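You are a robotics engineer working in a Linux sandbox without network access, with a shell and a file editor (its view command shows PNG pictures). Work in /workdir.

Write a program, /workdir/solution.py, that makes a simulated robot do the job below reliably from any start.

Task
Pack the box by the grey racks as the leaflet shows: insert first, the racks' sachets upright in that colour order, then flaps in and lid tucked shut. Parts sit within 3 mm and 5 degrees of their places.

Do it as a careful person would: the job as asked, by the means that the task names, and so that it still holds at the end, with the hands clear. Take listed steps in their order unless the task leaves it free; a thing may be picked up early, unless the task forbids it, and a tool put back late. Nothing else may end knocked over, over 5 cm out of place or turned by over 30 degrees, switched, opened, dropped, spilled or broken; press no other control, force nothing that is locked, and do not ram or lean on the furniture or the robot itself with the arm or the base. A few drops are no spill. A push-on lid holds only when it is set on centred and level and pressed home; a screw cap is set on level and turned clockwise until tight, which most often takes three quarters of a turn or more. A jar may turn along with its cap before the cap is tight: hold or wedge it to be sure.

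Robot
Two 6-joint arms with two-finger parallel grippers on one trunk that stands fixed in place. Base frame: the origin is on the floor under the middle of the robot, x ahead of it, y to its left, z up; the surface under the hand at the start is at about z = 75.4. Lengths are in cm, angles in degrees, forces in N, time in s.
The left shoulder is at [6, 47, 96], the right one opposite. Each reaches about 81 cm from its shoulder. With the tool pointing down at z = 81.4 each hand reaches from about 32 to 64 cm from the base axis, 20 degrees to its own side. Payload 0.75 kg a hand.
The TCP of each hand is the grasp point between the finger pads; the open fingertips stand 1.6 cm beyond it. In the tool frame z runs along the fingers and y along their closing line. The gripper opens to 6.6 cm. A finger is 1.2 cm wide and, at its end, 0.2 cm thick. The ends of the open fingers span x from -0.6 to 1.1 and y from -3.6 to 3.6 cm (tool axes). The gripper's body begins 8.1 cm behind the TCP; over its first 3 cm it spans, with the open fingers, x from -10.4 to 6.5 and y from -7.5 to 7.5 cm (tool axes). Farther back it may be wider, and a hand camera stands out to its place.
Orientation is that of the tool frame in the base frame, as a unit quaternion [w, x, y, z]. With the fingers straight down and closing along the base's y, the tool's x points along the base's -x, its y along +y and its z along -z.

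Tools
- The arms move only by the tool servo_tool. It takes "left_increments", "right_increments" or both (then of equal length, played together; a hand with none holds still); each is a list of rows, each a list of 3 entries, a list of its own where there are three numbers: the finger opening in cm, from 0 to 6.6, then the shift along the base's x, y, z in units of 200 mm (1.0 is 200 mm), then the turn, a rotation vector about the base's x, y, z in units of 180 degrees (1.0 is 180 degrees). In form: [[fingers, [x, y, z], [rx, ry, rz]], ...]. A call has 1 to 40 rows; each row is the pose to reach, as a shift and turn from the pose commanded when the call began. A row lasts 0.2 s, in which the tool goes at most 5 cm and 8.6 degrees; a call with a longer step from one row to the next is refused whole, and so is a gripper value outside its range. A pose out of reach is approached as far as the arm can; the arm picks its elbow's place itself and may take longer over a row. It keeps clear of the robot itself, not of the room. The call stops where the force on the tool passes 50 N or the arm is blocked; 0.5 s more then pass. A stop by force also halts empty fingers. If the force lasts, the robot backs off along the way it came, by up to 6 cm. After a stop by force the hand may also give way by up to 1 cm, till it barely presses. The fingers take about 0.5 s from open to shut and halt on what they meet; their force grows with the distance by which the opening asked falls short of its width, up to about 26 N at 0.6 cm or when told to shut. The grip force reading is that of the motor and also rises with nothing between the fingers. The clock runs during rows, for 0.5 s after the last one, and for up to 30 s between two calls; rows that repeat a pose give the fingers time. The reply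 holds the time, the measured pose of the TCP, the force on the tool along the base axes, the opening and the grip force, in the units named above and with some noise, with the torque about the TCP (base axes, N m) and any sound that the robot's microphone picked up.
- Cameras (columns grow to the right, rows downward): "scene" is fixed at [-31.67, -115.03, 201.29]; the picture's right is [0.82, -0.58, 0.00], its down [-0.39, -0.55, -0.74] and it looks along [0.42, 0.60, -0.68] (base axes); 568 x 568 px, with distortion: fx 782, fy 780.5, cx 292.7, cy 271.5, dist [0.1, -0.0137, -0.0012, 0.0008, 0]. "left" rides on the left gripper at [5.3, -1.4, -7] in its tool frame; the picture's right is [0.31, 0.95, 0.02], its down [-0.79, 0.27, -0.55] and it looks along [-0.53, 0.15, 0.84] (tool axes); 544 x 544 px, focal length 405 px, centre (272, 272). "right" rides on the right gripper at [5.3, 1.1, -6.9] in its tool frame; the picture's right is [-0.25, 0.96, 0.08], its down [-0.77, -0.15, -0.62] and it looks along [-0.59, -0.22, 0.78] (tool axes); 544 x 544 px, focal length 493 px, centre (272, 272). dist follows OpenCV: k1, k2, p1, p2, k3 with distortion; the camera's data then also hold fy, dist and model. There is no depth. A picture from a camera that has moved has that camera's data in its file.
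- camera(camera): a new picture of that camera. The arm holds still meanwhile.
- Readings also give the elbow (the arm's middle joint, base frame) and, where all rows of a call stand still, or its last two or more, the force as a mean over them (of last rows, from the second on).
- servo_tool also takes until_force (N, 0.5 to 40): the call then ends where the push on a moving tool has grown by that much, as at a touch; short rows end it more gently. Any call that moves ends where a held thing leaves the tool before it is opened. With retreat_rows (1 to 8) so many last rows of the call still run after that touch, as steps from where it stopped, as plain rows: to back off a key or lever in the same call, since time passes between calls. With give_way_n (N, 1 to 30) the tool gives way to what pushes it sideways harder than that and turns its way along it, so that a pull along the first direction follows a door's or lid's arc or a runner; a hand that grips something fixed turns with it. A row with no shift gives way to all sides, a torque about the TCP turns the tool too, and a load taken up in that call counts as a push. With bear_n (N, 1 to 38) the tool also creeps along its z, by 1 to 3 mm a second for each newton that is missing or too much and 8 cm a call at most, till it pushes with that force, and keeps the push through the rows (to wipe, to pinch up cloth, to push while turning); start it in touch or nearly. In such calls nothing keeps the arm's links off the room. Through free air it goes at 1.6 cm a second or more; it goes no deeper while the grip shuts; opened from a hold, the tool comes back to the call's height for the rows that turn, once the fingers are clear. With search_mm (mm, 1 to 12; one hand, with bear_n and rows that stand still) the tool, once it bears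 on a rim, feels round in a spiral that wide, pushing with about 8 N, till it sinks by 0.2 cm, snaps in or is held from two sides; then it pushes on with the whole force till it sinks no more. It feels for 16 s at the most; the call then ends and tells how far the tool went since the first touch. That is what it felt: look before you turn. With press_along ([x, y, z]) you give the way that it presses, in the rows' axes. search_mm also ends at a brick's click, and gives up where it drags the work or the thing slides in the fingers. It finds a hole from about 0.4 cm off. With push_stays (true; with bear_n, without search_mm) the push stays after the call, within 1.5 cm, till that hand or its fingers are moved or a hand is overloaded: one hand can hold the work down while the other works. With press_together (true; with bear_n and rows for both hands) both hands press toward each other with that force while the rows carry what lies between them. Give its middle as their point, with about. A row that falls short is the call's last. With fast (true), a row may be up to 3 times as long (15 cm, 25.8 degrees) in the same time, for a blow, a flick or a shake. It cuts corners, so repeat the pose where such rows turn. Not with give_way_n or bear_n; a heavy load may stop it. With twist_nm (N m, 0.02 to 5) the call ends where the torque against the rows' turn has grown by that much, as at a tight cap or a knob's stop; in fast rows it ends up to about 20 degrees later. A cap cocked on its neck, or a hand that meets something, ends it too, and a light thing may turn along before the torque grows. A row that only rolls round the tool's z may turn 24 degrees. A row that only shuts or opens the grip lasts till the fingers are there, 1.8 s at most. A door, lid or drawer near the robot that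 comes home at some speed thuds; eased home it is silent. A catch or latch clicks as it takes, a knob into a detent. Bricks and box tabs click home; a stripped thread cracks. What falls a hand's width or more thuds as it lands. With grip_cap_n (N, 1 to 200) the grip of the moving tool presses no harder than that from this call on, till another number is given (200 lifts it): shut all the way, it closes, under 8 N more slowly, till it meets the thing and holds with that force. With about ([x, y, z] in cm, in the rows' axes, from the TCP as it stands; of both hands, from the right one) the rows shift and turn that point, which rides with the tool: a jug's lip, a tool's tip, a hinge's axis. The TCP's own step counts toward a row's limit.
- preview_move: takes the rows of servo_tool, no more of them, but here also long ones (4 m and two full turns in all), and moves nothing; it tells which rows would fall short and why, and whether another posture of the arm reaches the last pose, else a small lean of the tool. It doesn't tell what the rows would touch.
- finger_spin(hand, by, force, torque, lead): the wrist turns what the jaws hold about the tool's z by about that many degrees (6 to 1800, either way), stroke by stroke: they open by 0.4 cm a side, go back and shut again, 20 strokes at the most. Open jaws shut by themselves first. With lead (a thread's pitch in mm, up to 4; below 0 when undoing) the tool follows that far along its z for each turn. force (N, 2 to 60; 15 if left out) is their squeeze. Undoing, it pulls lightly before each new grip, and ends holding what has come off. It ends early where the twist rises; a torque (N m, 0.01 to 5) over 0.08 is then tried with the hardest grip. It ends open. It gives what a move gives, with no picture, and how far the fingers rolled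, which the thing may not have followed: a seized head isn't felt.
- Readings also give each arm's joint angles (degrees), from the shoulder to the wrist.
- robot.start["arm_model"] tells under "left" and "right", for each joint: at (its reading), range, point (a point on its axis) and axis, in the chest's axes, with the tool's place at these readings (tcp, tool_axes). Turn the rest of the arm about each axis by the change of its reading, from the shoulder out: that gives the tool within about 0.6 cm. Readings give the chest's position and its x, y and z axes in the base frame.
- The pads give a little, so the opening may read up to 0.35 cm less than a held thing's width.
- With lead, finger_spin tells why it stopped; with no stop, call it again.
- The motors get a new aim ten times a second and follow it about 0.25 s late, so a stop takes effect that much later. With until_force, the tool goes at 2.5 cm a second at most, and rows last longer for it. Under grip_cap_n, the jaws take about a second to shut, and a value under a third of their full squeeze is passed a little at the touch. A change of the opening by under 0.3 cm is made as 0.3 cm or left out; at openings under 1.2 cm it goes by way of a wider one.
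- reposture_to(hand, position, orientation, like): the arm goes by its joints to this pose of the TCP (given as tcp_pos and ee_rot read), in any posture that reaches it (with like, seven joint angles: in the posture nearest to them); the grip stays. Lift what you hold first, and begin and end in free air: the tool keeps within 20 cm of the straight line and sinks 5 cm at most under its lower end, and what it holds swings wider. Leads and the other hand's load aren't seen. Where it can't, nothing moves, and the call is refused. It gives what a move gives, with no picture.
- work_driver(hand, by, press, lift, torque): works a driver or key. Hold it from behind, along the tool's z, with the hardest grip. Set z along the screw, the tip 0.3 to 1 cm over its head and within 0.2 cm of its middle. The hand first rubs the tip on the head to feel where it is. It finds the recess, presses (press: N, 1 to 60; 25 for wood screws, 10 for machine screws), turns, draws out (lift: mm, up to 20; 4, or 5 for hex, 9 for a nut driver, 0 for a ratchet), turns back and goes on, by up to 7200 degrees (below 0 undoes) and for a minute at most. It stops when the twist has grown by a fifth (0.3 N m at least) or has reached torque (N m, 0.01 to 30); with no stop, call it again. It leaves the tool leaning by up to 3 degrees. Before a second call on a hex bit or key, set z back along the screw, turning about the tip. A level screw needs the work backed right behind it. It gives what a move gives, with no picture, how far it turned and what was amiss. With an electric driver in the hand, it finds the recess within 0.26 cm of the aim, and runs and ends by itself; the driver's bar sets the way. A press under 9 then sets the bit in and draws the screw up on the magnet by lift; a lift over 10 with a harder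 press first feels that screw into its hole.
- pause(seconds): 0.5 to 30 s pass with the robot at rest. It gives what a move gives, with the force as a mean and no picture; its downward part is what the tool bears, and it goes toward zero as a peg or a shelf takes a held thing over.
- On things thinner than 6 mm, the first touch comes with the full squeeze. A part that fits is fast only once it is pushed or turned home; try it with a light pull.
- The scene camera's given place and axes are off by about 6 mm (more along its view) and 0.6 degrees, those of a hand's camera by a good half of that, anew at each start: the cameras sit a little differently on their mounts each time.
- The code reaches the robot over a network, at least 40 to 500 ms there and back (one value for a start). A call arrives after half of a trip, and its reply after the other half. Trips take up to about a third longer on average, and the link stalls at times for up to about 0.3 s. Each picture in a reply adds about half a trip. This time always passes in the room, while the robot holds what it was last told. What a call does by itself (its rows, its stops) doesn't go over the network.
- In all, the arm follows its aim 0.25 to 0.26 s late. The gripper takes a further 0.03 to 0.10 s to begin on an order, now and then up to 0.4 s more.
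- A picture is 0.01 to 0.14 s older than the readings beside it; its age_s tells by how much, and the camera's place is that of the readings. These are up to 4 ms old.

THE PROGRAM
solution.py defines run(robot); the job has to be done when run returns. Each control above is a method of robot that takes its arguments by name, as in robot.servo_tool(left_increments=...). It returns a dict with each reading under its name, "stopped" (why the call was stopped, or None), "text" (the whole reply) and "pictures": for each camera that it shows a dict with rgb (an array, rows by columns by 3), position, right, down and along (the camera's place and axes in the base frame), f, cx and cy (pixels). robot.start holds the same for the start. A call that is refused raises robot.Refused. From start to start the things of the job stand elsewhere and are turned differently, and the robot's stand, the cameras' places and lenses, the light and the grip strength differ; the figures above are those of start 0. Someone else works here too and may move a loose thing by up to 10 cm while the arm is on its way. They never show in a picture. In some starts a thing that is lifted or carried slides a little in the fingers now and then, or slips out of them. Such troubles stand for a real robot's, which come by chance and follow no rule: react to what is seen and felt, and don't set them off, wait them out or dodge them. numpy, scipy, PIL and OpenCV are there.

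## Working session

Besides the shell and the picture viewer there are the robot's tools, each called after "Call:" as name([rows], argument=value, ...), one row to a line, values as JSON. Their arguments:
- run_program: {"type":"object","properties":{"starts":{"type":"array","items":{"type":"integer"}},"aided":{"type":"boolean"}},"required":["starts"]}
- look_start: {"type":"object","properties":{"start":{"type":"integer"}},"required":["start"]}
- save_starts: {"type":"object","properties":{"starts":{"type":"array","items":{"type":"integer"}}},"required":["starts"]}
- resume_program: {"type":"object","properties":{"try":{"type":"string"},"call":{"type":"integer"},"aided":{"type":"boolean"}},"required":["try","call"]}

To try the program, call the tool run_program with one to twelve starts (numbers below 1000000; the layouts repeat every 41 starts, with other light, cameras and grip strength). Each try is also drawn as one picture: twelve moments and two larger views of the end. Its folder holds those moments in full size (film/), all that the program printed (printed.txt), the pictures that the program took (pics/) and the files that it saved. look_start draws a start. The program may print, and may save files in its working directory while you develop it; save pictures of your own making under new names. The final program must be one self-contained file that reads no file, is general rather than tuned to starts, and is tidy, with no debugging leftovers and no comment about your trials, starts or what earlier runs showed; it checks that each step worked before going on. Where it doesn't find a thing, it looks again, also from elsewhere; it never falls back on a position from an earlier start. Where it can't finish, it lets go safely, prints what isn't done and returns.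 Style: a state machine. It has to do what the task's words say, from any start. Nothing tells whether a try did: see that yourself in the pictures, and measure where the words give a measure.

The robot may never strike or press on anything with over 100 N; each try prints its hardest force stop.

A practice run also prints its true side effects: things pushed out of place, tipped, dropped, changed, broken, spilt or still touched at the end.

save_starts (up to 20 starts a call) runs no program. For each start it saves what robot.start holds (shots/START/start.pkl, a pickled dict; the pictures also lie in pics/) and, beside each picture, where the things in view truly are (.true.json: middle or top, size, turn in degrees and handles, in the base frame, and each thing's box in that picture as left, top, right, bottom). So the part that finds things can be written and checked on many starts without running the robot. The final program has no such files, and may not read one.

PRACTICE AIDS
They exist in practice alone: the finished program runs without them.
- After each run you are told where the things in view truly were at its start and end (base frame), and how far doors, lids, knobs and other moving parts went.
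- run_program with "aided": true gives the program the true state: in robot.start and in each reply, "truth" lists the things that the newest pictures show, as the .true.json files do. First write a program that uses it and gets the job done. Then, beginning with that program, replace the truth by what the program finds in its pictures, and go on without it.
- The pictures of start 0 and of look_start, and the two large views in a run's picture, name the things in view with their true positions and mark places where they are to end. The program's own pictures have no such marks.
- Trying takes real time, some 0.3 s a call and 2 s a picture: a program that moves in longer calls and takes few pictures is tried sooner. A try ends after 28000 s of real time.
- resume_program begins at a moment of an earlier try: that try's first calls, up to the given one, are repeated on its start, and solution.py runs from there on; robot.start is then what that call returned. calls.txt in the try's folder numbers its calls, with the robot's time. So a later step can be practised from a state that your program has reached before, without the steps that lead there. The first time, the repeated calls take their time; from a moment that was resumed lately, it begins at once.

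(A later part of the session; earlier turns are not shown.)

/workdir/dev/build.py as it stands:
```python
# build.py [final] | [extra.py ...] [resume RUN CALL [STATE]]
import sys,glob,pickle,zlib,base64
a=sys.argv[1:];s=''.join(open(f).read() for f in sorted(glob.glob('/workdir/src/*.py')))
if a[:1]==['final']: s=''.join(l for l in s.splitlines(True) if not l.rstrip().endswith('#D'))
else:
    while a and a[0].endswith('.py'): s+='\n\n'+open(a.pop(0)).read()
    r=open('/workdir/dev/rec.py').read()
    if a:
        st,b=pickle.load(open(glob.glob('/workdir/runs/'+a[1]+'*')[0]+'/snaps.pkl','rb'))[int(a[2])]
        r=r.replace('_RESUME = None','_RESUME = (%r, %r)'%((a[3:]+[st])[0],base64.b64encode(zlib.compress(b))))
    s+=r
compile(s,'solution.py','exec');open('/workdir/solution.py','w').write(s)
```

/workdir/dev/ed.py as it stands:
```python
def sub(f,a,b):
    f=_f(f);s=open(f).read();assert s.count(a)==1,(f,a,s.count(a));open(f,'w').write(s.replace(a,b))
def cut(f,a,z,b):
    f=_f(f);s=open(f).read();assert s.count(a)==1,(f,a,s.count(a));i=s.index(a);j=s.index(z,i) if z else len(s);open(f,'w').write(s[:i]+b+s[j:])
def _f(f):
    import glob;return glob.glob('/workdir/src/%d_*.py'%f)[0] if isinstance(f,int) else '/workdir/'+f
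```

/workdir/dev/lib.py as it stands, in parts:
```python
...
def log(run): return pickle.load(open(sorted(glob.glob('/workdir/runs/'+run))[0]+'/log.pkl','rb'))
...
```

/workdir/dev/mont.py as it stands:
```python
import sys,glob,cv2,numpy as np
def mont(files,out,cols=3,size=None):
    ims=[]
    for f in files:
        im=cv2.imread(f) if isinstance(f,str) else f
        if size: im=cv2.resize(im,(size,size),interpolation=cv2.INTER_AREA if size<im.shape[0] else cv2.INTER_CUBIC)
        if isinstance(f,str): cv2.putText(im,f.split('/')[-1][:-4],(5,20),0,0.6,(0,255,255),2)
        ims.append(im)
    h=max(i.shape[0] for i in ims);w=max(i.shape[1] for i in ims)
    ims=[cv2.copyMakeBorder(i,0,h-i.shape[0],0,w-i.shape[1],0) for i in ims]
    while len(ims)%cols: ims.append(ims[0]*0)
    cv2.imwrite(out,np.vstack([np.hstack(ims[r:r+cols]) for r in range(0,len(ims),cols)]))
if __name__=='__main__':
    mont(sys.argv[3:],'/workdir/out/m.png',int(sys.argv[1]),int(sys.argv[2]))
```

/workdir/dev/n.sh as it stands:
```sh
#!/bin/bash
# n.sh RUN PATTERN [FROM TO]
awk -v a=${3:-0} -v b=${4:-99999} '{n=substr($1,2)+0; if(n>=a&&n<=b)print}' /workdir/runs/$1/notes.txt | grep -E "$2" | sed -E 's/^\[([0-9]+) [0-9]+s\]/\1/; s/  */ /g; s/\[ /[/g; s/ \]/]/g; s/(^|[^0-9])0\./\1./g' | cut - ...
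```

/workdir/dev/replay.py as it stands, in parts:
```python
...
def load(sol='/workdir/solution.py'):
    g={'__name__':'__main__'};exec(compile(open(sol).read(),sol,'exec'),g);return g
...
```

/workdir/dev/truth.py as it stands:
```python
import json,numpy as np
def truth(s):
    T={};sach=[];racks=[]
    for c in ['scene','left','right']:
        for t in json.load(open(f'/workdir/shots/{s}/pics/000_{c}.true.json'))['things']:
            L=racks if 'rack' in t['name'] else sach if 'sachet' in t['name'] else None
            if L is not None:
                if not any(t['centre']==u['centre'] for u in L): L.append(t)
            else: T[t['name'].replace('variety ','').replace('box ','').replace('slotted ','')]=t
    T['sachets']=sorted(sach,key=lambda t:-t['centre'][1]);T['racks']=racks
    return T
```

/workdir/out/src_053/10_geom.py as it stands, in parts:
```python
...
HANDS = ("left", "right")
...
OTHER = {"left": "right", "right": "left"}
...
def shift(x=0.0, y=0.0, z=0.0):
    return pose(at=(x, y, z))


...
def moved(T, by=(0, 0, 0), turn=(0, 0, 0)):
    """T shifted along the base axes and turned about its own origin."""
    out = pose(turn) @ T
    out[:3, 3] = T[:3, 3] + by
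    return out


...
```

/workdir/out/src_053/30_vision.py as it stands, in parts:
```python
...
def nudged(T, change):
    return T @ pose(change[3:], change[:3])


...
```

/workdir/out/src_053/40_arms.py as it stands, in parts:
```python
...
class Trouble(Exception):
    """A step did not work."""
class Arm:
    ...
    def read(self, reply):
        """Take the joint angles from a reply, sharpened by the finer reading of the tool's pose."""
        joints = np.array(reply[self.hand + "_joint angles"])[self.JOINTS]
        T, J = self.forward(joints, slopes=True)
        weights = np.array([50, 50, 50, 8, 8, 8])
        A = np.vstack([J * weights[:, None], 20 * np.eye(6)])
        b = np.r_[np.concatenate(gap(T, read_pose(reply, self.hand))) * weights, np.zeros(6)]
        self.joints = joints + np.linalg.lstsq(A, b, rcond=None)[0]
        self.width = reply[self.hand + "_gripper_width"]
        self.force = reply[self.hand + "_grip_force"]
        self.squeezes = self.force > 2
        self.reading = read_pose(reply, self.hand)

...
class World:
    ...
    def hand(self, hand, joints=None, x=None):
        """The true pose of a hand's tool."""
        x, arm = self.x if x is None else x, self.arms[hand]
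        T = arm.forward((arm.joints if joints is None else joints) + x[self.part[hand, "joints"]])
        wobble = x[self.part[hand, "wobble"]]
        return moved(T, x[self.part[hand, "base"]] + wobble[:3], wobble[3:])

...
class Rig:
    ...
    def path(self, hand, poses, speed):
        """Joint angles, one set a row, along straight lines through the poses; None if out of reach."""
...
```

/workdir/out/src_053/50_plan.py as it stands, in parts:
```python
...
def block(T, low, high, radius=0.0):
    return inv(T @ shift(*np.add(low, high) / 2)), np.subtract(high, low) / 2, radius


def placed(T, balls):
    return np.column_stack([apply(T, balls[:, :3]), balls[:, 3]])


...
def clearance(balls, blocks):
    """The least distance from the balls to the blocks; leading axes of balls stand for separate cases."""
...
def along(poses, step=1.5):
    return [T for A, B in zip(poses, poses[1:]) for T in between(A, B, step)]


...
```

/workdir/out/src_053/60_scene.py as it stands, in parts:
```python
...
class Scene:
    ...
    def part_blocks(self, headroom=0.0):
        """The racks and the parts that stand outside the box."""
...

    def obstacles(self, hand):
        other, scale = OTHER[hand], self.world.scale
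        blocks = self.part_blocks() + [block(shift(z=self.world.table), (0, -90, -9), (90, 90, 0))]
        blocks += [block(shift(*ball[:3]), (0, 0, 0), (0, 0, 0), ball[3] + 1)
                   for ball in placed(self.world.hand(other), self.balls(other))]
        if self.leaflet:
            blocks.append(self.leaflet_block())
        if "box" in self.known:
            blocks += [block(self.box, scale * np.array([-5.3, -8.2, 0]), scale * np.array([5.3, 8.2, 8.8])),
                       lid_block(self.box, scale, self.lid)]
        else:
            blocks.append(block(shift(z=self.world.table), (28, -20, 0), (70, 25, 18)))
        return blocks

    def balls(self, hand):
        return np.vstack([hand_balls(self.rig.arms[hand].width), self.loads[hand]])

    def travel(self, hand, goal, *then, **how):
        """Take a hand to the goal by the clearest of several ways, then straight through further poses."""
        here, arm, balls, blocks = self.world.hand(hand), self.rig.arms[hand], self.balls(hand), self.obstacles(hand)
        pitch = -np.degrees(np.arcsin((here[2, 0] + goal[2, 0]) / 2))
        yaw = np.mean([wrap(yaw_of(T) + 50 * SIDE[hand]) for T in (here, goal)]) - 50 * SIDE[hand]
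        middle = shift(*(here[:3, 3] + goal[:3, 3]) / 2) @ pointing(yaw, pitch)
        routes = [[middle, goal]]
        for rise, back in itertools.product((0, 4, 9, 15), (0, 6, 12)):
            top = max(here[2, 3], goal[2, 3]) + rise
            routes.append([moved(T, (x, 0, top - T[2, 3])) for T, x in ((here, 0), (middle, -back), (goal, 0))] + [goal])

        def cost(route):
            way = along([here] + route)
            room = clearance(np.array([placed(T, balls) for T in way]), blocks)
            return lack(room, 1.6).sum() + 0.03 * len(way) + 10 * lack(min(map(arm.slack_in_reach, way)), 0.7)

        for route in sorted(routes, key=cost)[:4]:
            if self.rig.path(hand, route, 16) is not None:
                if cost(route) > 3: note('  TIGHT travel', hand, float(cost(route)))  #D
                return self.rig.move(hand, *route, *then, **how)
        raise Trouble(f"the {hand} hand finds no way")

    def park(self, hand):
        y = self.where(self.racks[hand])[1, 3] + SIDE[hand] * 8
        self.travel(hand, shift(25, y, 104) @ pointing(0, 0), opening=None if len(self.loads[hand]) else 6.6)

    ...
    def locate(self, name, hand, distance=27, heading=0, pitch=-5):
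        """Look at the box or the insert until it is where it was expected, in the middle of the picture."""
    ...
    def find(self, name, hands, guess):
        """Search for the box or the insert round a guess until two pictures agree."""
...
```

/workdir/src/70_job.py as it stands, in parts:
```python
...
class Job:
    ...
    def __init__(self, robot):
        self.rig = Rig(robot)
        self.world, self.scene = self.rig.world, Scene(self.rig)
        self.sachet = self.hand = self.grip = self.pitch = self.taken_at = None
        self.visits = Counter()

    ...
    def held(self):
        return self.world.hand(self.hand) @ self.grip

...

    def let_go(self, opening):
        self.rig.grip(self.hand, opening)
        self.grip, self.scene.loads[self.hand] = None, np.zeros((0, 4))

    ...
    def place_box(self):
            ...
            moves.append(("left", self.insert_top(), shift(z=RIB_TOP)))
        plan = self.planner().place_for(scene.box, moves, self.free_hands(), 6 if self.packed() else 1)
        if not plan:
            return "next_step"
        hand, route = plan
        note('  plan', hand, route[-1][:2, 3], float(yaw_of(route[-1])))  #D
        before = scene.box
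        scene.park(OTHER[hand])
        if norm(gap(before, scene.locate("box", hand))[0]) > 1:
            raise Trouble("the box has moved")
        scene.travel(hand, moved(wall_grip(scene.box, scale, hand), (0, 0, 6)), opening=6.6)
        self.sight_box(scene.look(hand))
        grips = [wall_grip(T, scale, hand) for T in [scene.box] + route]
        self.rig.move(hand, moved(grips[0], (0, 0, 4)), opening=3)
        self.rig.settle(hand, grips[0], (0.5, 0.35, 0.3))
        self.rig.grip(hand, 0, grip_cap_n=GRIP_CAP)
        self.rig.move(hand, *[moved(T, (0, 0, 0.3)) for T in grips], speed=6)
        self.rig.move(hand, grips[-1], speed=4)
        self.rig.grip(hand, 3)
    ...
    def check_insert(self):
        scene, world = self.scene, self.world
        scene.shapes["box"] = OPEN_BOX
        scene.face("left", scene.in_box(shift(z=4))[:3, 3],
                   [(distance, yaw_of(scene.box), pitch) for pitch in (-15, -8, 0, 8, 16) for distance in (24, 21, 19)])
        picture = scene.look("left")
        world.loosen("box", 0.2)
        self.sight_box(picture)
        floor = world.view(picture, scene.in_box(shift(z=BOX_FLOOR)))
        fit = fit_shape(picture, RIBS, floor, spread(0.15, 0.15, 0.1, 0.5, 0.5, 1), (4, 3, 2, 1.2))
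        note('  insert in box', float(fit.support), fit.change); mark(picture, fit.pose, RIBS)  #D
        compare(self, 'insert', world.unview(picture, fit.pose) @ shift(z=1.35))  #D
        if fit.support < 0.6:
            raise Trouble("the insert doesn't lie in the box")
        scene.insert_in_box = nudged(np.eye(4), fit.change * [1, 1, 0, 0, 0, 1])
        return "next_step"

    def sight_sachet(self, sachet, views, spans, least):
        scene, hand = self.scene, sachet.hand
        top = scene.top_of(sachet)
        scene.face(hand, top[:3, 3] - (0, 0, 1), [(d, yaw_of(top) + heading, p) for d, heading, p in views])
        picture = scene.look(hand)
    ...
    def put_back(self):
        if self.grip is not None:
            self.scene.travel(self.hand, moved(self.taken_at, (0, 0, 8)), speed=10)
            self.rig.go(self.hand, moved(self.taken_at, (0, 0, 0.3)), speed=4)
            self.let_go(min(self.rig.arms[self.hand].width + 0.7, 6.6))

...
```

Call:
run_program(starts=[82,85,86,89,90,94,97,100], aided=true)

```text
start 82: the program ran to its end; ended at 262 s after 154 calls; force stops 0; side effects: none; picture: runs/053_start82/film.png
truly, at the start (base frame, cm): variety box middle [42.1, -5.0, 78.7], turned -96.0 degrees; slotted insert middle [48.4, 19.1, 76.7], turned 73.0 degrees; orange sachet middle [34.6, 16.8, 79.1]; orange sachet middle [32.5, -28.4, 79.1]; lemon sachet middle [35.6, 19.8, 79.1]; lemon sachet middle [31.4, -31.3, 79.1]; apple sachet middle [34.8, -22.6, 79.1]; apple sachet middle [33.7, -25.5, 79.1]; berry sachet middle [37.6, 25.7, 79.1]; berry sachet middle [35.9, -19.7, 79.1]; grape sachet middle [33.6, 13.9, 79.1]; grape sachet middle [37.5, 22.4, 79.1]; variety box left dust flap middle [43.1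, 2.5, 83.1], turned to 118.0 degrees (shut 0.0, open 150.0); variety box right dust flap middle [41.5, -12.6, 83.1], turned to 118.0 degrees (shut 0.0, open 150.0); variety box tuck flap middle [51.3, -6.0, 92.4], turned to 62.0 degrees (shut 10.0, open 80.0); variety box lid middle [49.4, -5.8, 86.8], turned to 115.0 degrees (shut 0.0, open 115.0)
truly, at the end (base frame, cm): variety box middle [36.1, -0.8, 78.7], turned -96.0 degrees; slotted insert middle [36.1, -0.8, 76.9], turned 84.0 degrees; orange sachet middle [36.7, 4.8, 78.7]; orange sachet middle [32.5, -28.4, 79.1]; lemon sachet middle [35.6, 19.8, 79.1]; lemon sachet middle [31.4, -31.3, 79.1]; apple sachet middle [34.8, -22.6, 79.1]; apple sachet middle [33.7, -25.5, 79.1]; berry sachet middle [37.6, 25.7, 79.1]; berry sachet middle [35.9, -19.7, 79.1]; grape sachet middle [33.6, 13.9, 79.1]; grape sachet middle [37.5, 22.4, 79.1]; variety box left dust flap middle [37.2, 6.7, 83.1], turned to 118.0 degrees (shut 0.0, open 150.0); variety box tuck flap middle [45.5, -1.8, 92.3], turned to 62.0 degrees (shut 10.0, open 80.0); variety box lid middle [43.6, -1.6, 86.8], turned to 115.6 degrees (shut 0.0, open 115.0); variety box right dust flap middle [35.6, -8.4, 83.1], turned to 118.0 degrees (shut 0.0, open 150.0)
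truly, parts that move: variety box left dust flap turns from 0 (shut) to 150 (open) degrees: 118 at the start, 118 to 118 on the way, 118 at the end; variety box right dust flap turns from 0 (shut) to 150 (open) degrees: 118 at the start, 118 to 118 on the way, 118 at the end; variety box tuck flap turns from 10 (shut) to 80 (open) degrees: 62 at the start, 62 to 62 on the way, 62 at the end; variety box lid turns from 0 (shut) to 115 (open) degrees: 115 at the start, 115 to 115.6 on the way, 115.6 at the end
set_sachet: the orange sachet can't be seen in the hand
set_sachet: the orange sachet can't be seen in the hand
set_sachet: the orange sachet can't be seen in the hand
set_sachet: the orange sachet can't be seen in the hand
set_sachet: the orange sachet can't be seen in the hand
put_back: the left hand was stopped: a row fell short
Not done: 10 of 10 sachets aren't packed; the lid isn't tucked shut.

start 85: the program ran to its end; ended at 270 s after 156 calls; force stops 0; side effects: none; picture: runs/053_start85/film.png
truly, at the start (base frame, cm): variety box middle [46.7, 7.5, 78.2], turned -74.0 degrees; slotted insert middle [47.5, 31.7, 76.2], turned -88.0 degrees; orange sachet middle [32.3, 27.7, 78.7]; orange sachet middle [37.9, -11.9, 78.7]; lemon sachet middle [37.2, -2.5, 78.7]; lemon sachet middle [32.2, 21.5, 78.7]; apple sachet middle [37.5, -8.7, 78.7]; apple sachet middle [37.4, -5.6, 78.7]; berry sachet middle [31.8, 30.9, 78.7]; berry sachet middle [32.4, 34.0, 78.7]; grape sachet middle [32.2, 24.6, 78.7]; grape sachet middle [37.8, -15.0, 78.7]; sachet rack middle [37.5, -8.7, 76.3], turned -87.0 degrees; variety box left dust flap middle [44.9, 14.9, 82.6], turned to 118.0 degrees (shut 0.0, open 150.0); variety box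 right dust flap middle [49.1, 0.2, 82.6], turned to 118.0 degrees (shut 0.0, open 150.0); variety box tuck flap middle [55.7, 10.0, 91.9], turned to 62.0 degrees (shut 10.0, open 80.0)
truly, at the end (base frame, cm): variety box middle [36.0, 8.9, 78.2], turned -59.0 degrees; slotted insert middle [36.1, 9.0, 76.4], turned -59.0 degrees; orange sachet middle [33.0, 13.8, 78.2]; orange sachet middle [37.9, -11.9, 78.7]; lemon sachet middle [37.2, -2.5, 78.7]; lemon sachet middle [32.2, 21.5, 78.7]; apple sachet middle [37.5, -8.7, 78.7]; apple sachet middle [37.4, -5.6, 78.7]; berry sachet middle [31.8, 30.9, 78.7]; berry sachet middle [32.4, 34.0, 78.7]; grape sachet middle [32.2, 24.6, 78.7]; grape sachet middle [37.8, -15.0, 78.7]; variety box left dust flap middle [32.3, 15.6, 82.6], turned to 123.3 degrees (shut 0.0, open 150.0); variety box tuck flap middle [44.4, 13.8, 91.8], turned to 62.0 degrees (shut 10.0, open 80.0); variety box lid middle [42.6, 12.8, 86.3], turned to 117.1 degrees (shut 0.0, open 115.0); sachet rack middle [32.3, 27.7, 76.3], turned -91.0 degrees
truly, parts that move: variety box left dust flap turns from 0 (shut) to 150 (open) degrees: 118 at the start, 118 to 123.3 on the way, 123.3 at the end; variety box right dust flap turns from 0 (shut) to 150 (open) degrees: 118 at the start, 118 to 118 on the way, 118 at the end; variety box tuck flap turns from 10 (shut) to 80 (open) degrees: 62 at the start, 62 to 62 on the way, 62 at the end; variety box lid turns from 0 (shut) to 115 (open) degrees: 115 at the start, 115 to 117.1 on the way, 117.1 at the end
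set_sachet: the orange sachet can't be seen in the hand
set_sachet: the orange sachet can't be seen in the hand
set_sachet: the orange sachet can't be seen in the hand
set_sachet: the orange sachet can't be seen in the hand
set_sachet: the orange sachet can't be seen in the hand
put_back: the left hand was stopped: a row fell short
Not done: 10 of 10 sachets aren't packed; the lid isn't tucked shut.

start 86: the program ran to its end; ended at 303 s after 175 calls; force stops 0; side effects: none; picture: runs/053_start86/film.png
truly, at the start (base frame, cm): variety box middle [51.4, 3.2, 77.8], turned -66.0 degrees; slotted insert middle [61.7, 22.5, 75.9], turned -82.0 degrees; orange sachet middle [45.3, 19.4, 78.3]; orange sachet middle [46.3, -14.4, 78.3]; lemon sachet middle [49.4, 27.4, 78.3]; lemon sachet middle [48.7, -19.9, 78.3]; apple sachet middle [44.0, 16.7, 78.3]; apple sachet middle [49.9, -22.6, 78.3]; berry sachet middle [46.7, 22.0, 78.3]; berry sachet middle [45.1, -11.6, 78.3]; grape sachet middle [47.8, 24.9, 78.3]; grape sachet middle [47.5, -17.1, 78.3]; sachet rack middle [47.5, -17.1, 76.0], turned -67.0 degrees; variety box left dust flap middle [48.6, 10.0, 82.1], turned to 118.0 degrees (shut 0.0, open 150.0); variety box right dust flap middle [54.6, -3.4, 82.1], turned to 118.0 degrees (shut 0.0, open 150.0); variety box tuck flap middle [59.6, 6.9, 91.0], turned to 62.0 degrees (shut 10.0, open 80.0)
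truly, at the end (base frame, cm): variety box middle [48.5, 3.2, 77.8], turned -80.0 degrees; slotted insert middle [48.6, 3.1, 76.1], turned -80.0 degrees; orange sachet middle [47.3, 8.4, 77.8]; orange sachet middle [46.3, -14.4, 78.3]; lemon sachet middle [49.4, 27.4, 78.3]; lemon sachet middle [48.7, -19.9, 78.3]; apple sachet middle [44.0, 16.7, 78.3]; apple sachet middle [49.9, -22.6, 78.3]; berry sachet middle [46.7, 22.0, 78.3]; berry sachet middle [45.1, -11.6, 78.3]; grape sachet middle [47.8, 24.9, 78.3]; grape sachet middle [47.5, -17.1, 78.3]; variety box right dust flap middle [50.0, -4.0, 82.1], turned to 118.0 degrees (shut 0.0, open 150.0); variety box left dust flap middle [47.4, 10.5, 82.1], turned to 121.9 degrees (shut 0.0, open 150.0); variety box tuck flap middle [57.4, 4.8, 91.0], turned to 62.0 degrees (shut 10.0, open 80.0); variety box lid middle [55.6, 4.4, 85.7], turned to 115.5 degrees (shut 0.0, open 115.0)
truly, parts that move: variety box left dust flap turns from 0 (shut) to 150 (open) degrees: 118 at the start, 118 to 121.9 on the way, 121.9 at the end; variety box right dust flap turns from 0 (shut) to 150 (open) degrees: 118 at the start, 118 to 118 on the way, 118 at the end; variety box tuck flap turns from 10 (shut) to 80 (open) degrees: 62 at the start, 62 to 62 on the way, 62 at the end; variety box lid turns from 0 (shut) to 115 (open) degrees: 115 at the start, 115 to 115.5 on the way, 115.5 at the end
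set_sachet: the orange sachet can't be seen in the hand
set_sachet: the orange sachet can't be seen in the hand
set_sachet: the orange sachet can't be seen in the hand
set_sachet: the orange sachet can't be seen in the hand
set_sachet: the orange sachet can't be seen in the hand
put_back: the left hand was stopped: stopped in row 18 (right hand): the arm was blocked (hand on the other arm); the commanded pose is now the measured one
Not done: 10 of 10 sachets aren't packed; the lid isn't tucked shut.

start 89: the program ran to its end; ended at 262 s after 156 calls; force stops 0; side effects: none; picture: runs/053_start89/film.png
truly, at the start (base frame, cm): variety box middle [46.3, 1.1, 78.6], turned -119.0 degrees; slotted insert middle [46.7, 18.6, 76.6], turned -98.0 degrees; orange sachet middle [33.7, 15.7, 79.0]; orange sachet middle [34.8, -22.0, 79.0]; lemon sachet middle [34.5, 28.3, 79.0]; lemon sachet middle [35.0, -25.1, 79.0]; apple sachet middle [33.2, -15.8, 79.0]; apple sachet middle [34.3, 25.2, 79.0]; berry sachet middle [33.8, -18.9, 79.0]; berry sachet middle [34.1, 22.0, 79.0]; grape sachet middle [34.4, 18.8, 79.0]; grape sachet middle [36.7, -28.0, 79.0]; variety box right dust flap middle [42.8, -5.7, 83.1], turned to 118.0 degrees (shut 0.0, open 150.0); variety box tuck flap middle [54.5, -3.4, 92.5], turned to 62.0 degrees (shut 10.0, open 80.0); leaflet middle [53.6, -29.9, 89.6], turned -89.0 degrees; sachet rack middle [34.4, -22.0, 76.7], turned -79.0 degrees
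truly, at the end (base frame, cm): variety box middle [36.4, 0.2, 78.6], turned -90.0 degrees; slotted insert middle [36.5, 0.1, 76.8], turned -90.0 degrees; orange sachet middle [36.5, 5.9, 78.6]; orange sachet middle [34.8, -22.0, 79.0]; lemon sachet middle [34.5, 28.3, 79.0]; lemon sachet middle [35.0, -25.1, 79.0]; apple sachet middle [33.2, -15.8, 79.0]; apple sachet middle [34.3, 25.2, 79.0]; berry sachet middle [33.8, -18.9, 79.0]; berry sachet middle [34.1, 22.0, 79.0]; grape sachet middle [34.4, 18.8, 79.0]; grape sachet middle [36.7, -28.0, 79.0]; variety box left dust flap middle [36.7, 7.9, 83.1], turned to 118.0 degrees (shut 0.0, open 150.0); variety box tuck flap middle [46.2, 0.3, 92.3], turned to 62.0 degrees (shut 10.0, open 80.0); variety box right dust flap middle [36.7, -7.5, 83.1], turned to 118.0 degrees (shut 0.0, open 150.0); variety box lid middle [44.1, 0.2, 86.8], turned to 116.6 degrees (shut 0.0, open 115.0)
truly, parts that move: variety box right dust flap turns from 0 (shut) to 150 (open) degrees: 118 at the start, 118 to 118 on the way, 118 at the end; variety box tuck flap turns from 10 (shut) to 80 (open) degrees: 62 at the start, 62 to 62 on the way, 62 at the end; variety box left dust flap turns from 0 (shut) to 150 (open) degrees: 118 at the start, 118 to 118 on the way, 118 at the end; variety box lid turns from 0 (shut) to 115 (open) degrees: 114.7 at the start, 114.7 to 116.6 on the way, 116.6 at the end
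set_sachet: the orange sachet can't be seen in the hand
set_sachet: the orange sachet can't be seen in the hand
set_sachet: the orange sachet can't be seen in the hand
set_sachet: the orange sachet can't be seen in the hand
set_sachet: the orange sachet can't be seen in the hand
put_back: the left hand was stopped: a row fell short
Not done: 10 of 10 sachets aren't packed; the lid isn't tucked shut.

start 90: the program ran to its end; ended at 165 s after 96 calls; force stops 0; side effects: none; picture: runs/053_start90/film.png
truly, at the start (base frame, cm): variety box middle [43.2, -3.2, 78.6], turned -101.0 degrees; slotted insert middle [49.3, 19.0, 76.6], turned -92.0 degrees; orange sachet middle [37.4, 15.5, 79.1]; orange sachet middle [36.3, 18.7, 79.1]; lemon sachet middle [34.5, -18.6, 79.1]; lemon sachet middle [36.6, 12.5, 79.1]; apple sachet middle [37.9, 24.9, 79.1]; apple sachet middle [34.7, -24.8, 79.1]; berry sachet middle [35.9, 22.0, 79.1]; berry sachet middle [34.6, -21.7, 79.1]; grape sachet middle [34.8, -27.9, 79.1]; grape sachet middle [34.9, -31.1, 79.1]; variety box right dust flap middle [42.0, -10.8, 83.0], turned to 118.0 degrees (shut 0.0, open 150.0); variety box tuck flap middle [52.4, -4.9, 92.3], turned to 62.0 degrees (shut 10.0, open 80.0); variety box lid middle [50.5, -4.6, 86.8], turned to 115.0 degrees (shut 0.0, open 115.0); variety box left dust flap middle [44.8, 4.2, 83.0], turned to 118.0 degrees (shut 0.0, open 150.0)
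truly, at the end (base frame, cm): variety box middle [41.5, -0.3, 78.6], turned -94.0 degrees; slotted insert middle [49.2, 18.8, 76.6], turned -93.0 degrees; orange sachet middle [37.4, 15.5, 79.1]; orange sachet middle [36.3, 18.7, 79.1]; lemon sachet middle [34.5, -18.6, 79.1]; lemon sachet middle [36.6, 12.5, 79.1]; apple sachet middle [37.9, 24.9, 79.1]; apple sachet middle [34.7, -24.8, 79.1]; berry sachet middle [35.9, 22.0, 79.1]; berry sachet middle [34.6, -21.7, 79.1]; grape sachet middle [34.8, -27.9, 79.1]; grape sachet middle [34.9, -31.1, 79.1]; variety box right dust flap middle [41.3, -8.0, 83.0], turned to 118.0 degrees (shut 0.0, open 150.0); variety box tuck flap middle [50.9, -1.0, 92.3], turned to 62.0 degrees (shut 10.0, open 80.0); variety box left dust flap middle [42.4, 7.2, 83.0], turned to 118.0 degrees (shut 0.0, open 150.0); variety box lid middle [49.0, -0.9, 86.8], turned to 115.3 degrees (shut 0.0, open 115.0)
truly, parts that move: variety box right dust flap turns from 0 (shut) to 150 (open) degrees: 118 at the start, 118 to 118 on the way, 118 at the end; variety box tuck flap turns from 10 (shut) to 80 (open) degrees: 62 at the start, 62 to 62 on the way, 62 at the end; variety box lid turns from 0 (shut) to 115 (open) degrees: 115 at the start, 115 to 115.3 on the way, 115.3 at the end; variety box left dust flap turns from 0 (shut) to 150 (open) degrees: 118 at the start, 118 to 118 on the way, 118 at the end
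take_insert: the left hand was stopped: stopped in row 6 (left hand): the held thing left the tool; the commanded pose is now the measured one
check_insert: the left hand has no room for a view
check_insert: the left hand has no room for a view
check_insert: the left hand has no room for a view
check_insert: the left hand has no room for a view
check_insert: the left hand has no room for a view
Not done: the insert isn't in the box; 10 of 10 sachets aren't packed; the lid isn't tucked shut.

start 94: the program ran to its end; ended at 322 s after 165 calls; force stops 0; side effects: none; picture: runs/053_start94/film.png
truly, at the start (base frame, cm): variety box middle [50.3, 9.6, 78.5], turned -97.0 degrees; slotted insert middle [55.7, 30.1, 76.6], turned -70.0 degrees; orange sachet middle [40.4, 30.7, 78.9]; orange sachet middle [44.3, -12.6, 78.9]; lemon sachet middle [43.6, -3.3, 78.9]; lemon sachet middle [39.9, 27.7, 78.9]; apple sachet middle [41.6, 36.5, 78.9]; apple sachet middle [45.8, -0.7, 78.9]; berry sachet middle [45.2, -6.6, 78.9]; berry sachet middle [44.4, -9.6, 78.9]; grape sachet middle [42.2, 39.4, 78.9]; grape sachet middle [41.0, 33.6, 78.9]; variety box right dust flap middle [49.7, 2.4, 82.7], turned to 118.0 degrees (shut 0.0, open 150.0); sachet rack middle [45.2, -6.6, 76.7], turned -99.0 degrees; variety box left dust flap middle [51.4, 16.8, 82.7], turned to 118.0 degrees (shut 0.0, open 150.0); leaflet middle [59.5, -18.7, 89.0], turned -89.0 degrees
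truly, at the end (base frame, cm): variety box middle [41.0, 9.2, 78.5], turned -69.0 degrees; slotted insert middle [41.2, 9.2, 76.8], turned -69.0 degrees; orange sachet middle [38.9, 14.3, 78.5]; orange sachet middle [44.3, -12.6, 78.9]; lemon sachet middle [43.6, -3.3, 78.9]; lemon sachet middle [39.9, 27.7, 78.9]; apple sachet middle [41.6, 36.5, 78.9]; apple sachet middle [45.8, -0.7, 78.9]; berry sachet middle [45.2, -6.6, 78.9]; berry sachet middle [44.4, -9.6, 78.9]; grape sachet middle [42.2, 39.4, 78.9]; grape sachet middle [41.0, 33.6, 78.9]; variety box left dust flap middle [38.7, 16.1, 82.7], turned to 118.0 degrees (shut 0.0, open 150.0); variety box lid middle [47.7, 11.8, 86.3], turned to 115.1 degrees (shut 0.0, open 115.0); variety box tuck flap middle [49.4, 12.4, 91.6], turned to 62.0 degrees (shut 10.0, open 80.0); variety box right dust flap middle [43.9, 2.5, 82.7], turned to 118.0 degrees (shut 0.0, open 150.0)
truly, parts that move: variety box right dust flap turns from 0 (shut) to 150 (open) degrees: 118 at the start, 118 to 118 on the way, 118 at the end; variety box left dust flap turns from 0 (shut) to 150 (open) degrees: 118 at the start, 118 to 118 on the way, 118 at the end; variety box tuck flap turns from 10 (shut) to 80 (open) degrees: 62 at the start, 62 to 62 on the way, 62 at the end; variety box lid turns from 0 (shut) to 115 (open) degrees: 115 at the start, 115 to 115.1 on the way, 115.1 at the end
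set_sachet: the orange sachet can't be seen in the hand
set_sachet: the orange sachet can't be seen in the hand
set_sachet: the orange sachet can't be seen in the hand
set_sachet: the orange sachet can't be seen in the hand
set_sachet: the orange sachet can't be seen in the hand
put_back: the left hand was stopped: a row fell short
Not done: 10 of 10 sachets aren't packed; the lid isn't tucked shut.

start 97: the program ran to its end; ended at 305 s after 178 calls; force stops 0; side effects: none; picture: runs/053_start97/film.png
truly, at the start (base frame, cm): variety box middle [49.1, -6.8, 78.9], turned -112.0 degrees; slotted insert middle [54.3, 10.8, 77.0], turned -83.0 degrees; orange sachet middle [42.7, -30.5, 79.3]; orange sachet middle [39.1, 11.9, 79.3]; lemon sachet middle [42.8, 3.4, 79.3]; lemon sachet middle [42.3, -33.5, 79.3]; apple sachet middle [40.4, 9.1, 79.3]; apple sachet middle [41.4, -39.6, 79.3]; berry sachet middle [41.7, 6.3, 79.3]; berry sachet middle [37.8, 14.6, 79.3]; grape sachet middle [44.1, -26.0, 79.3]; grape sachet middle [42.4, -36.6, 79.3]; sachet rack middle [40.4, 9.1, 77.0], turned -65.0 degrees; variety box left dust flap middle [52.1, 0.1, 83.3], turned to 118.0 degrees (shut 0.0, open 150.0); variety box right dust flap middle [46.5, -13.8, 83.3], turned to 118.0 degrees (shut 0.0, open 150.0); variety box tuck flap middle [57.6, -10.2, 92.4], turned to 62.0 degrees (shut 10.0, open 80.0)
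truly, at the end (base frame, cm): variety box middle [40.6, -0.6, 78.9], turned -91.0 degrees; slotted insert middle [40.5, -0.5, 77.1], turned -91.0 degrees; orange sachet middle [42.7, -30.5, 79.3]; orange sachet middle [40.5, 5.1, 78.9]; lemon sachet middle [42.2, 9.2, 79.3]; lemon sachet middle [42.3, -33.5, 79.3]; apple sachet middle [40.7, 15.1, 79.3]; apple sachet middle [41.4, -39.6, 79.3]; berry sachet middle [41.6, 12.2, 79.3]; berry sachet middle [38.3, 20.8, 79.3]; grape sachet middle [44.1, -26.0, 79.3]; grape sachet middle [42.4, -36.6, 79.3]; variety box tuck flap middle [49.9, -0.7, 92.3], turned to 62.0 degrees (shut 10.0, open 80.0); variety box right dust flap middle [40.7, -8.0, 83.3], turned to 118.0 degrees (shut 0.0, open 150.0); variety box lid middle [47.9, -0.7, 86.9], turned to 115.7 degrees (shut 0.0, open 115.0); variety box left dust flap middle [41.0, 6.9, 83.3], turned to 118.0 degrees (shut 0.0, open 150.0)
truly, parts that move: variety box left dust flap turns from 0 (shut) to 150 (open) degrees: 118 at the start, 118 to 118 on the way, 118 at the end; variety box right dust flap turns from 0 (shut) to 150 (open) degrees: 118 at the start, 118 to 118 on the way, 118 at the end; variety box tuck flap turns from 10 (shut) to 80 (open) degrees: 62 at the start, 62 to 62 on the way, 62 at the end; variety box lid turns from 0 (shut) to 115 (open) degrees: 115 at the start, 115 to 115.7 on the way, 115.7 at the end
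set_sachet: the orange sachet can't be seen in the hand
set_sachet: the orange sachet can't be seen in the hand
set_sachet: the orange sachet can't be seen in the hand
set_sachet: the orange sachet can't be seen in the hand
set_sachet: the orange sachet can't be seen in the hand
put_back: the left hand was stopped: a row fell short
Not done: 10 of 10 sachets aren't packed; the lid isn't tucked shut.

start 100: the program ran to its end; ended at 292 s after 154 calls; force stops 1, the hardest at 50 N; side effects: none; picture: runs/053_start100/film.png
truly, at the start (base frame, cm): variety box middle [47.3, 1.1, 78.3], turned -16.0 degrees; slotted insert middle [55.1, 23.2, 76.5], turned -90.0 degrees; orange sachet middle [42.6, 16.8, 78.8]; orange sachet middle [43.3, -15.9, 78.8]; lemon sachet middle [43.7, 25.6, 78.8]; lemon sachet middle [43.4, 13.8, 78.8]; apple sachet middle [43.1, -21.8, 78.8]; apple sachet middle [43.0, -24.8, 78.8]; berry sachet middle [43.6, 22.7, 78.8]; berry sachet middle [43.2, -18.8, 78.8]; grape sachet middle [43.6, 19.7, 78.8]; grape sachet middle [43.4, -12.9, 78.8]; variety box tuck flap middle [49.7, 9.7, 91.4], turned to 62.0 degrees (shut 10.0, open 80.0); variety box left dust flap middle [40.4, 3.3, 82.6], turned to 118.0 degrees (shut 0.0, open 150.0); variety box lid middle [49.2, 7.9, 86.1], turned to 115.0 degrees (shut 0.0, open 115.0); sachet rack middle [43.6, 19.7, 76.6], turned -92.0 degrees
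truly, at the end (base frame, cm): variety box middle [42.8, 0.1, 78.3], turned -90.0 degrees; slotted insert middle [42.8, 0.1, 76.7], turned -90.0 degrees; orange sachet middle [42.8, 5.4, 78.4]; orange sachet middle [43.3, -15.9, 78.8]; lemon sachet middle [43.7, 25.6, 78.8]; lemon sachet middle [43.4, 13.8, 78.8]; apple sachet middle [43.1, -21.8, 78.8]; apple sachet middle [43.0, -24.8, 78.8]; berry sachet middle [43.6, 22.7, 78.8]; berry sachet middle [43.2, -18.8, 78.8]; grape sachet middle [43.6, 19.7, 78.8]; grape sachet middle [43.4, -12.9, 78.8]; variety box left dust flap middle [43.0, 7.3, 82.6], turned to 118.0 degrees (shut 0.0, open 150.0); variety box tuck flap middle [51.7, 0.1, 91.4], turned to 62.0 degrees (shut 10.0, open 80.0); variety box right dust flap middle [43.0, -7.1, 82.6], turned to 118.0 degrees (shut 0.0, open 150.0); variety box lid middle [49.8, 0.1, 86.1], turned to 115.0 degrees (shut 0.0, open 115.0)
truly, parts that move: variety box tuck flap turns from 10 (shut) to 80 (open) degrees: 62 at the start, 62 to 62 on the way, 62 at the end; variety box left dust flap turns from 0 (shut) to 150 (open) degrees: 118 at the start, 118 to 118 on the way, 118 at the end; variety box lid turns from 0 (shut) to 115 (open) degrees: 115 at the start, 114.9 to 115.1 on the way, 115 at the end; variety box right dust flap turns from 0 (shut) to 150 (open) degrees: 118 at the start, 118 to 118 on the way, 118 at the end
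set_sachet: the orange sachet can't be seen in the hand
set_sachet: the orange sachet can't be seen in the hand
set_sachet: the orange sachet can't be seen in the hand
set_sachet: the orange sachet can't be seen in the hand
set_sachet: the orange sachet can't be seen in the hand
put_back: the left hand was stopped: stopped in row 17 (left hand): the force on the tool passed its limit at 50 N (the readings are from after the stop) (hand on the other arm); the commanded pose is now the measured one
Not done: 10 of 10 sachets aren't packed; the lid isn't tucked shut.
```

```bash
cd /workdir && python3 - <<'E'
import sys;sys.path.insert(0,'dev')
from lib import *
for s in (82,85,86,89,94,97,100):
    L=log(f'053_start{s}');out=[];prev=None
    for i,(n,k,r) in enumerate(L):
        if n=='servo_tool' and 'left_increments' in k and 'refused' not in r:
            o=k['left_increments'][-1][0]
            if o==0 and prev!=0: out.append('\n  %d:'%i);c=0
            if o==0 and c<6: out.append('%.2f/%.1f'%(r['left_gripper_width'],r['left_grip_force']));c+=1
            prev=o
    print(s,' '.join(out))
E
W=150 dev/n.sh 053_start90 "." 28 50
```

```text
82 
  59: 5.68/8.1 5.68/7.8 5.68/7.4 5.68/8.2 5.68/8.4 5.68/8.1 
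  90: 0.24/9.3 0.24/9.0 0.24/9.4 0.24/9.6 0.24/9.0 0.24/9.0 
  104: 0.00/16.7 0.00/16.1 0.00/16.5 0.00/16.6 0.00/17.0 0.00/16.7
85 
  47: 0.08/32.6 0.08/33.5 0.08/33.4 
  62: 5.70/8.8 5.70/8.5 5.70/8.2 5.70/8.3 5.70/8.5 5.70/8.6 
  92: 0.08/33.0 0.08/33.0 0.08/32.9 0.08/33.2 0.08/33.4 0.08/33.6 
  106: 0.00/22.1 0.00/22.6 0.00/22.6 0.00/22.1 0.00/22.0 0.00/22.1
86 
  53: 0.08/27.9 0.08/27.6 0.08/28.0 
  72: 5.46/8.6 5.46/8.4 5.46/8.6 5.46/8.6 5.46/8.9 5.46/8.1 
  104: 0.24/5.3 0.23/5.4 0.23/5.4 0.23/4.9 0.23/4.8 0.23/5.6 
  125: 0.00/24.6 0.00/23.6 0.00/23.6 0.00/23.7 0.00/23.6 0.00/23.7
89 
  41: 0.09/27.1 0.14/8.3 0.14/7.9 
  56: 5.75/8.6 5.75/8.6 5.75/9.1 5.75/8.8 5.75/8.8 5.75/8.0 
  90: 0.20/10.6 0.20/10.1 0.20/9.9 0.20/10.7 0.20/10.3 0.20/10.2 
  106: 0.00/19.5 0.00/19.7 0.00/19.8 0.00/20.0 0.00/20.2 0.00/19.9
94 
  55: 0.07/32.1 0.07/32.1 0.07/32.4 
  71: 5.44/8.6 5.44/8.6 5.44/9.0 5.44/8.3 5.44/8.9 5.44/8.3 
  100: 0.22/7.7 0.22/7.9 0.22/7.9 0.22/8.0 0.22/7.8 0.22/7.6 
  115: 0.00/24.9 0.00/25.0 0.00/25.0 0.00/25.4 0.00/24.9 0.00/25.4
97 
  64: 5.58/5.8 5.58/5.8 5.58/5.3 5.58/5.9 5.58/6.1 5.58/5.1 
  95: 0.24/8.2 0.24/7.7 0.24/8.3 0.24/8.3 0.24/7.8 0.24/7.4 
  113: 0.00/25.6 0.00/25.5 0.00/25.6 0.00/25.8 0.00/25.2 0.00/25.0
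100 
  41: 0.08/33.0 0.08/33.1 0.08/32.7 
  56: 5.38/8.2 5.38/8.4 5.38/8.2 5.38/7.7 5.38/8.6 5.38/8.1 
  85: 0.13/21.2 0.13/21.8 0.13/21.4 0.13/21.0 0.13/21.5 0.13/21.3 
  104: 0.00/25.5 0.00/26.2 0.00/25.5 0.00/25.8 0.00/26.0 0.00/26.2
29 search insert .82
31 search insert .80
33 rack left .67 [.6 .6 -. . . 5.]
33 sachet left 0 .37 112.52
33 sachet left 1 .51 8.96
33 sachet left 2 .77 25.32
33 sachet left 3 .89 26.67
33 sachet left 4 .90 48.77
35 rack right .79 [-. -.6 . -. -. 5.]
35 sachet right 0 .89 46.05
35 sachet right 1 .67 6.37
35 sachet right 2 .55 111.48
35 sachet right 3 .55 -85.36
35 sachet right 4 .42 -87.04
35 ['orange', 'yellow', 'green', 'red', 'purple'] ['ol', 'ol', 'yl', 'yr', 'gl', 'gr', 'rl', 'rr', 'pr', 'pr']
35 == place_box
35 plan right [42. -1.] -5.00
38 measure box right .82 402 [-.06 . -.01 .06 .09 -.01] -> [43.61 -3.67 -11.21] z 75.33 k 1.009
40 measure box right .87 183 [-.09 .08 .05 .07 -.16 .04] -> [43.57 -3.66 -11.15] z 75.39 k 1.007
42 settle r 0 [.06 -.08 .43]
43 settle r 1 [-.13 .08 .06]
50 measure box right .83 452 [-.09 .24 -.01 -.04 .08 -.] -> [41.96 -.76 -5.05] z 75.40 k 1.007
```

```bash
cd /workdir && python3 - <<'E'
import sys,glob,re;sys.path.insert(0,'dev')
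from lib import *
for d in sorted(glob.glob('runs/051*')+glob.glob('runs/046*')):
    L=log(d[5:]);S=pickle.load(open(d+'/snaps.pkl','rb'));c0=min(c for c in S if S[c][0]=='fold_flaps');o=[]
    for h in HANDS:
        prev=None;out=[]
        for i,(n,k,r) in enumerate(L):
            if i>c0 and n=='servo_tool' and h+'_increments' in k and 'refused' not in r:
                op=k[h+'_increments'][-1][0]
                if op==0 and prev!=0: r2=next(x[2] for x in L[i+1:] if x[0]=='servo_tool');out.append('%.2f/%.0f>%.2f/%.0f'%(r[h+'_gripper_width'],r[h+'_grip_force'],r2[h+'_gripper_width'],r2[h+'_grip_force']))
                prev=op
        o.append(' '.join(out[:3]))
    print(d[5:],' | '.join(o))
L=log('053_start90')
for i in range(51,66):
    n,k,r=L[i];t=[t for t in r.get('truth',[]) if 'insert' in t['name']]
    print(i,n,r.get('left_gripper_width'),r.get('left_grip_force'),r.get('left_tcp_pos'),[(x['centre'],x['yaw'],x['tilt']) for x in t],r.get('heard'),(r.get('stopped') or '')[:60])
E
W=150 dev/n.sh 053_start90 "." 51 72 | head -30; grep -h "width" runs/04[45]*/notes.txt | awk '/pitch.*width/{print $NF}' | sort -n | uniq -c | head -8
```

```text
046_start41 0.00/24>0.00/24 | 0.00/24>0.00/23 0.00/0>0.00/0
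046_start45 0.02/0>0.02/0 | 0.00/26>0.00/26 0.00/25>0.00/26
046_start46 0.00/11>0.00/11 | 0.00/17>0.00/17 0.00/16>0.00/16 0.00/17>0.00/17
046_start49 0.00/19>0.00/19 0.00/20>0.00/20 | 0.00/0>0.00/0 0.00/19>0.00/19 0.00/0>0.00/0
046_start56 0.00/26>0.00/26 0.00/26>0.00/26 0.00/26>0.00/26 | 0.00/0>0.00/0 0.00/26>0.00/26 0.00/0>0.00/0
046_start59 0.00/0>0.00/0 0.00/4>0.00/4 | 0.00/25>0.00/25 0.00/26>0.00/26
046_start74 0.00/0>0.00/0 0.00/11>0.00/12 | 0.00/21>0.00/21 0.00/23>0.00/22
046_start75 0.00/21>0.00/21 | 0.08/0>0.08/0 0.00/23>0.00/22 0.08/0>0.08/0
051_start41 0.00/24>0.00/23 0.00/0>0.00/0 | 0.00/0>0.00/0 0.00/0>0.00/0
051_start45 0.00/0>0.00/0 0.06/0>0.06/0 | 0.00/26>0.00/26 0.06/0>0.06/0
051_start46 0.00/12>0.00/13 0.00/11>0.00/10 0.00/17>0.00/17 | 0.00/13>0.00/13 0.00/6>0.00/7
051_start49 0.00/0>0.00/0 0.00/0>0.00/0 | 0.00/0>0.00/0 0.00/0>0.00/0
051_start53 0.00/0>0.00/0 0.00/0>0.00/0 0.00/0>0.00/0 | 0.00/0>0.00/0 0.00/0>0.00/0
051_start74 0.00/0>0.00/0 | 0.03/0>0.03/0 0.03/0>0.03/0
051_start75 0.04/0>0.04/0 0.04/0>0.04/0 0.00/22>0.00/22 | 0.04/0>0.04/0 0.00/23>0.00/22
051_start80 0.00/0>0.00/0 0.00/0>0.00/0 | 0.00/21>0.00/21 0.01/0>0.01/0
51 servo_tool 6.6 0.2 [24.98, 27.49, 103.86] [([49.3, 19.0, 76.6], -92.0, 0)] None 
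52 servo_tool 6.6 0.1 [45.34, 19.62, 91.1] [([49.3, 19.0, 76.6], -92.0, 0)] None 
53 camera None None None [([49.3, 19.0, 76.6], -92.0, 0)] None 
54 servo_tool 5.98 0.0 [46.86, 19.9, 82.22] [([49.3, 19.0, 76.6], -92.0, 0)] None 
55 camera None None None [([49.3, 19.0, 76.6], -92.0, 0)] None 
56 servo_tool 5.98 0.1 [49.35, 19.66, 81.4] [([49.3, 19.0, 76.6], -92.0, 0)] None 
57 servo_tool 5.98 0.2 [49.56, 19.67, 80.34] [([49.3, 19.0, 76.6], -92.0, 0)] None 
58 servo_tool 5.98 0.0 [49.69, 19.61, 79.02] [([49.3, 19.0, 76.6], -92.0, 0)] None 
59 servo_tool 5.98 0.1 [49.54, 19.63, 79.03] [([49.3, 19.0, 76.6], -92.0, 0)] None 
60 servo_tool 5.98 0.2 [49.25, 19.98, 78.42] [([49.3, 19.3, 76.6], -92.0, 0)] None 
61 servo_tool 5.98 0.0 [49.71, 19.67, 78.84] [([49.3, 19.1, 76.6], -93.0, 0)] None 
62 servo_tool 5.67 7.6 [49.69, 19.62, 78.81] [([49.3, 19.0, 76.6], -93.0, 0)] None 
63 servo_tool 2.6 0.0 [49.75, 19.52, 85.63] [([49.2, 18.8, 76.6], -93.0, 0)] None stopped in row 6 (left hand): the held thing left the tool; 
64 servo_tool 2.55 0.0 [49.69, 19.54, 85.62] [([49.2, 18.8, 76.6], -93.0, 0)] None 
65 servo_tool 2.55 0.1 [49.67, 19.47, 90.63] [([49.2, 18.8, 76.6], -93.0, 0)] None 
51 == take_insert
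53 search insert .83
53 measure insert left .86 610 [.03 -.05 .15 . .04 .05] -> [50.06 18.42 -2.87] z 75.46 k 1.006
55 measure insert left .88 422 [-.01 .12 -.03 -.04 .06 .04] -> [50.09 18.47 -2.82] z 75.43 k 1.006
57 settle l 0 [-.03 .01 -.06]
58 settle l 0 [.07 -.04 .16]
59 settle l 1 [-.07 -.02 .17]
60 settle l 2 [-.37 .32 -.45]
61 settle l 3 [.09 .02 -.02]
62 width 5.67 5.66 pitch 25
63 STOPPED stopped in row 6 (left hand): the held thing left the tool; the commanded pose is now the measured one
63 TEXT stopped in row 6 (left hand): the held thing left the tool; the commanded pose is now the measured one
63 TROUBLE the left hand was stopped: stopped in row 6 (left hand): the held thing left the tool; the commanded pose is now the measured one
63 == recover
69 measure box right .83 426 [-.04 -. -.03 -.06 .17 .09] -> [42.01 -.82 -5.] z 75.44 k 1.007
69 == place_box
69 == check_insert
69 TROUBLE the left hand has no room for a view
69 == recover
      2 0.09
      3 0.10
      1 0.15
      4 0.16
      2 0.17
      4 0.18
      4 0.19
     13 0.20
```

```bash
cd /workdir && python3 - <<'E'
exec(open('dev/ed.py').read())
sub(40,'''        self.force = reply[self.hand + "_grip_force"]
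        self.squeezes = self.force > 2
''','''        self.squeezes = reply[self.hand + "_grip_force"] > 2 and self.width > 0.03
''')
sub(60,'''    def obstacles(self, hand):
        other, scale = OTHER[hand], self.world.scale
        blocks = self.part_blocks() + [block(shift(z=self.world.table), (0, -90, -9), (90, 90, 0))]
        blocks += [block(shift(*ball[:3]), (0, 0, 0), (0, 0, 0), ball[3] + 1)
                   for ball in placed(self.world.hand(other), self.balls(other))]
''','''    def hand_blocks(self, hand):
        return [block(shift(*ball[:3]), (0, 0, 0), (0, 0, 0), ball[3] + 1)
                for ball in placed(self.world.hand(hand), self.balls(hand))]

    def obstacles(self, hand):
        scale, table = self.world.scale, block(shift(z=self.world.table), (0, -90, -9), (90, 90, 0))
        blocks = self.part_blocks() + self.hand_blocks(OTHER[hand]) + [table]
''')
sub(60,'''            if self.rig.path(hand, route, 16) is not None:
''','''            swept = np.vstack([placed(T, balls) for T in along([here] + route)])
            if clearance(swept, self.hand_blocks(OTHER[hand])) > -1.5 and self.rig.path(hand, route, 16) is not None:
''')
sub(70,'''        scene.locate("box", hand)
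        return "place_box" if''','''        scene.locate("box", hand)
        scene.park(hand)
        return "place_box" if''')
sub(70,'''        if self.grip is not None:
            self.scene.travel(self.hand, moved(self.taken_at''','''        if self.grip is not None:
            self.scene.park(OTHER[self.hand])
            self.scene.travel(self.hand, moved(self.taken_at''')
sub(70,'''    def let_go(self, opening):
        self.rig.grip''','''    def let_go(self, opening):
        self.left_at = self.held()
        self.rig.grip''')
sub(70,'self.pitch = self.taken_at = None','self.pitch = self.taken_at = self.left_at = None')
sub(70,'''        if fit.support < 0.6:
            raise Trouble("the insert doesn't lie in the box")
        scene.insert_in_box = nudged(np.eye(4), fit.change * [1, 1, 0, 0, 0, 1])
        return "next_step"
''','''        if fit.support < 0.6:
            return "seek_insert"
        scene.insert_in_box = nudged(np.eye(4), fit.change * [1, 1, 0, 0, 0, 1])
        return "next_step"

    def seek_insert(self):
        self.scene.find("insert", ["left"], self.left_at[:3, 3])
        return "take_insert"
''')
E
python3 dev/build.py
```

```text
(no output)
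```

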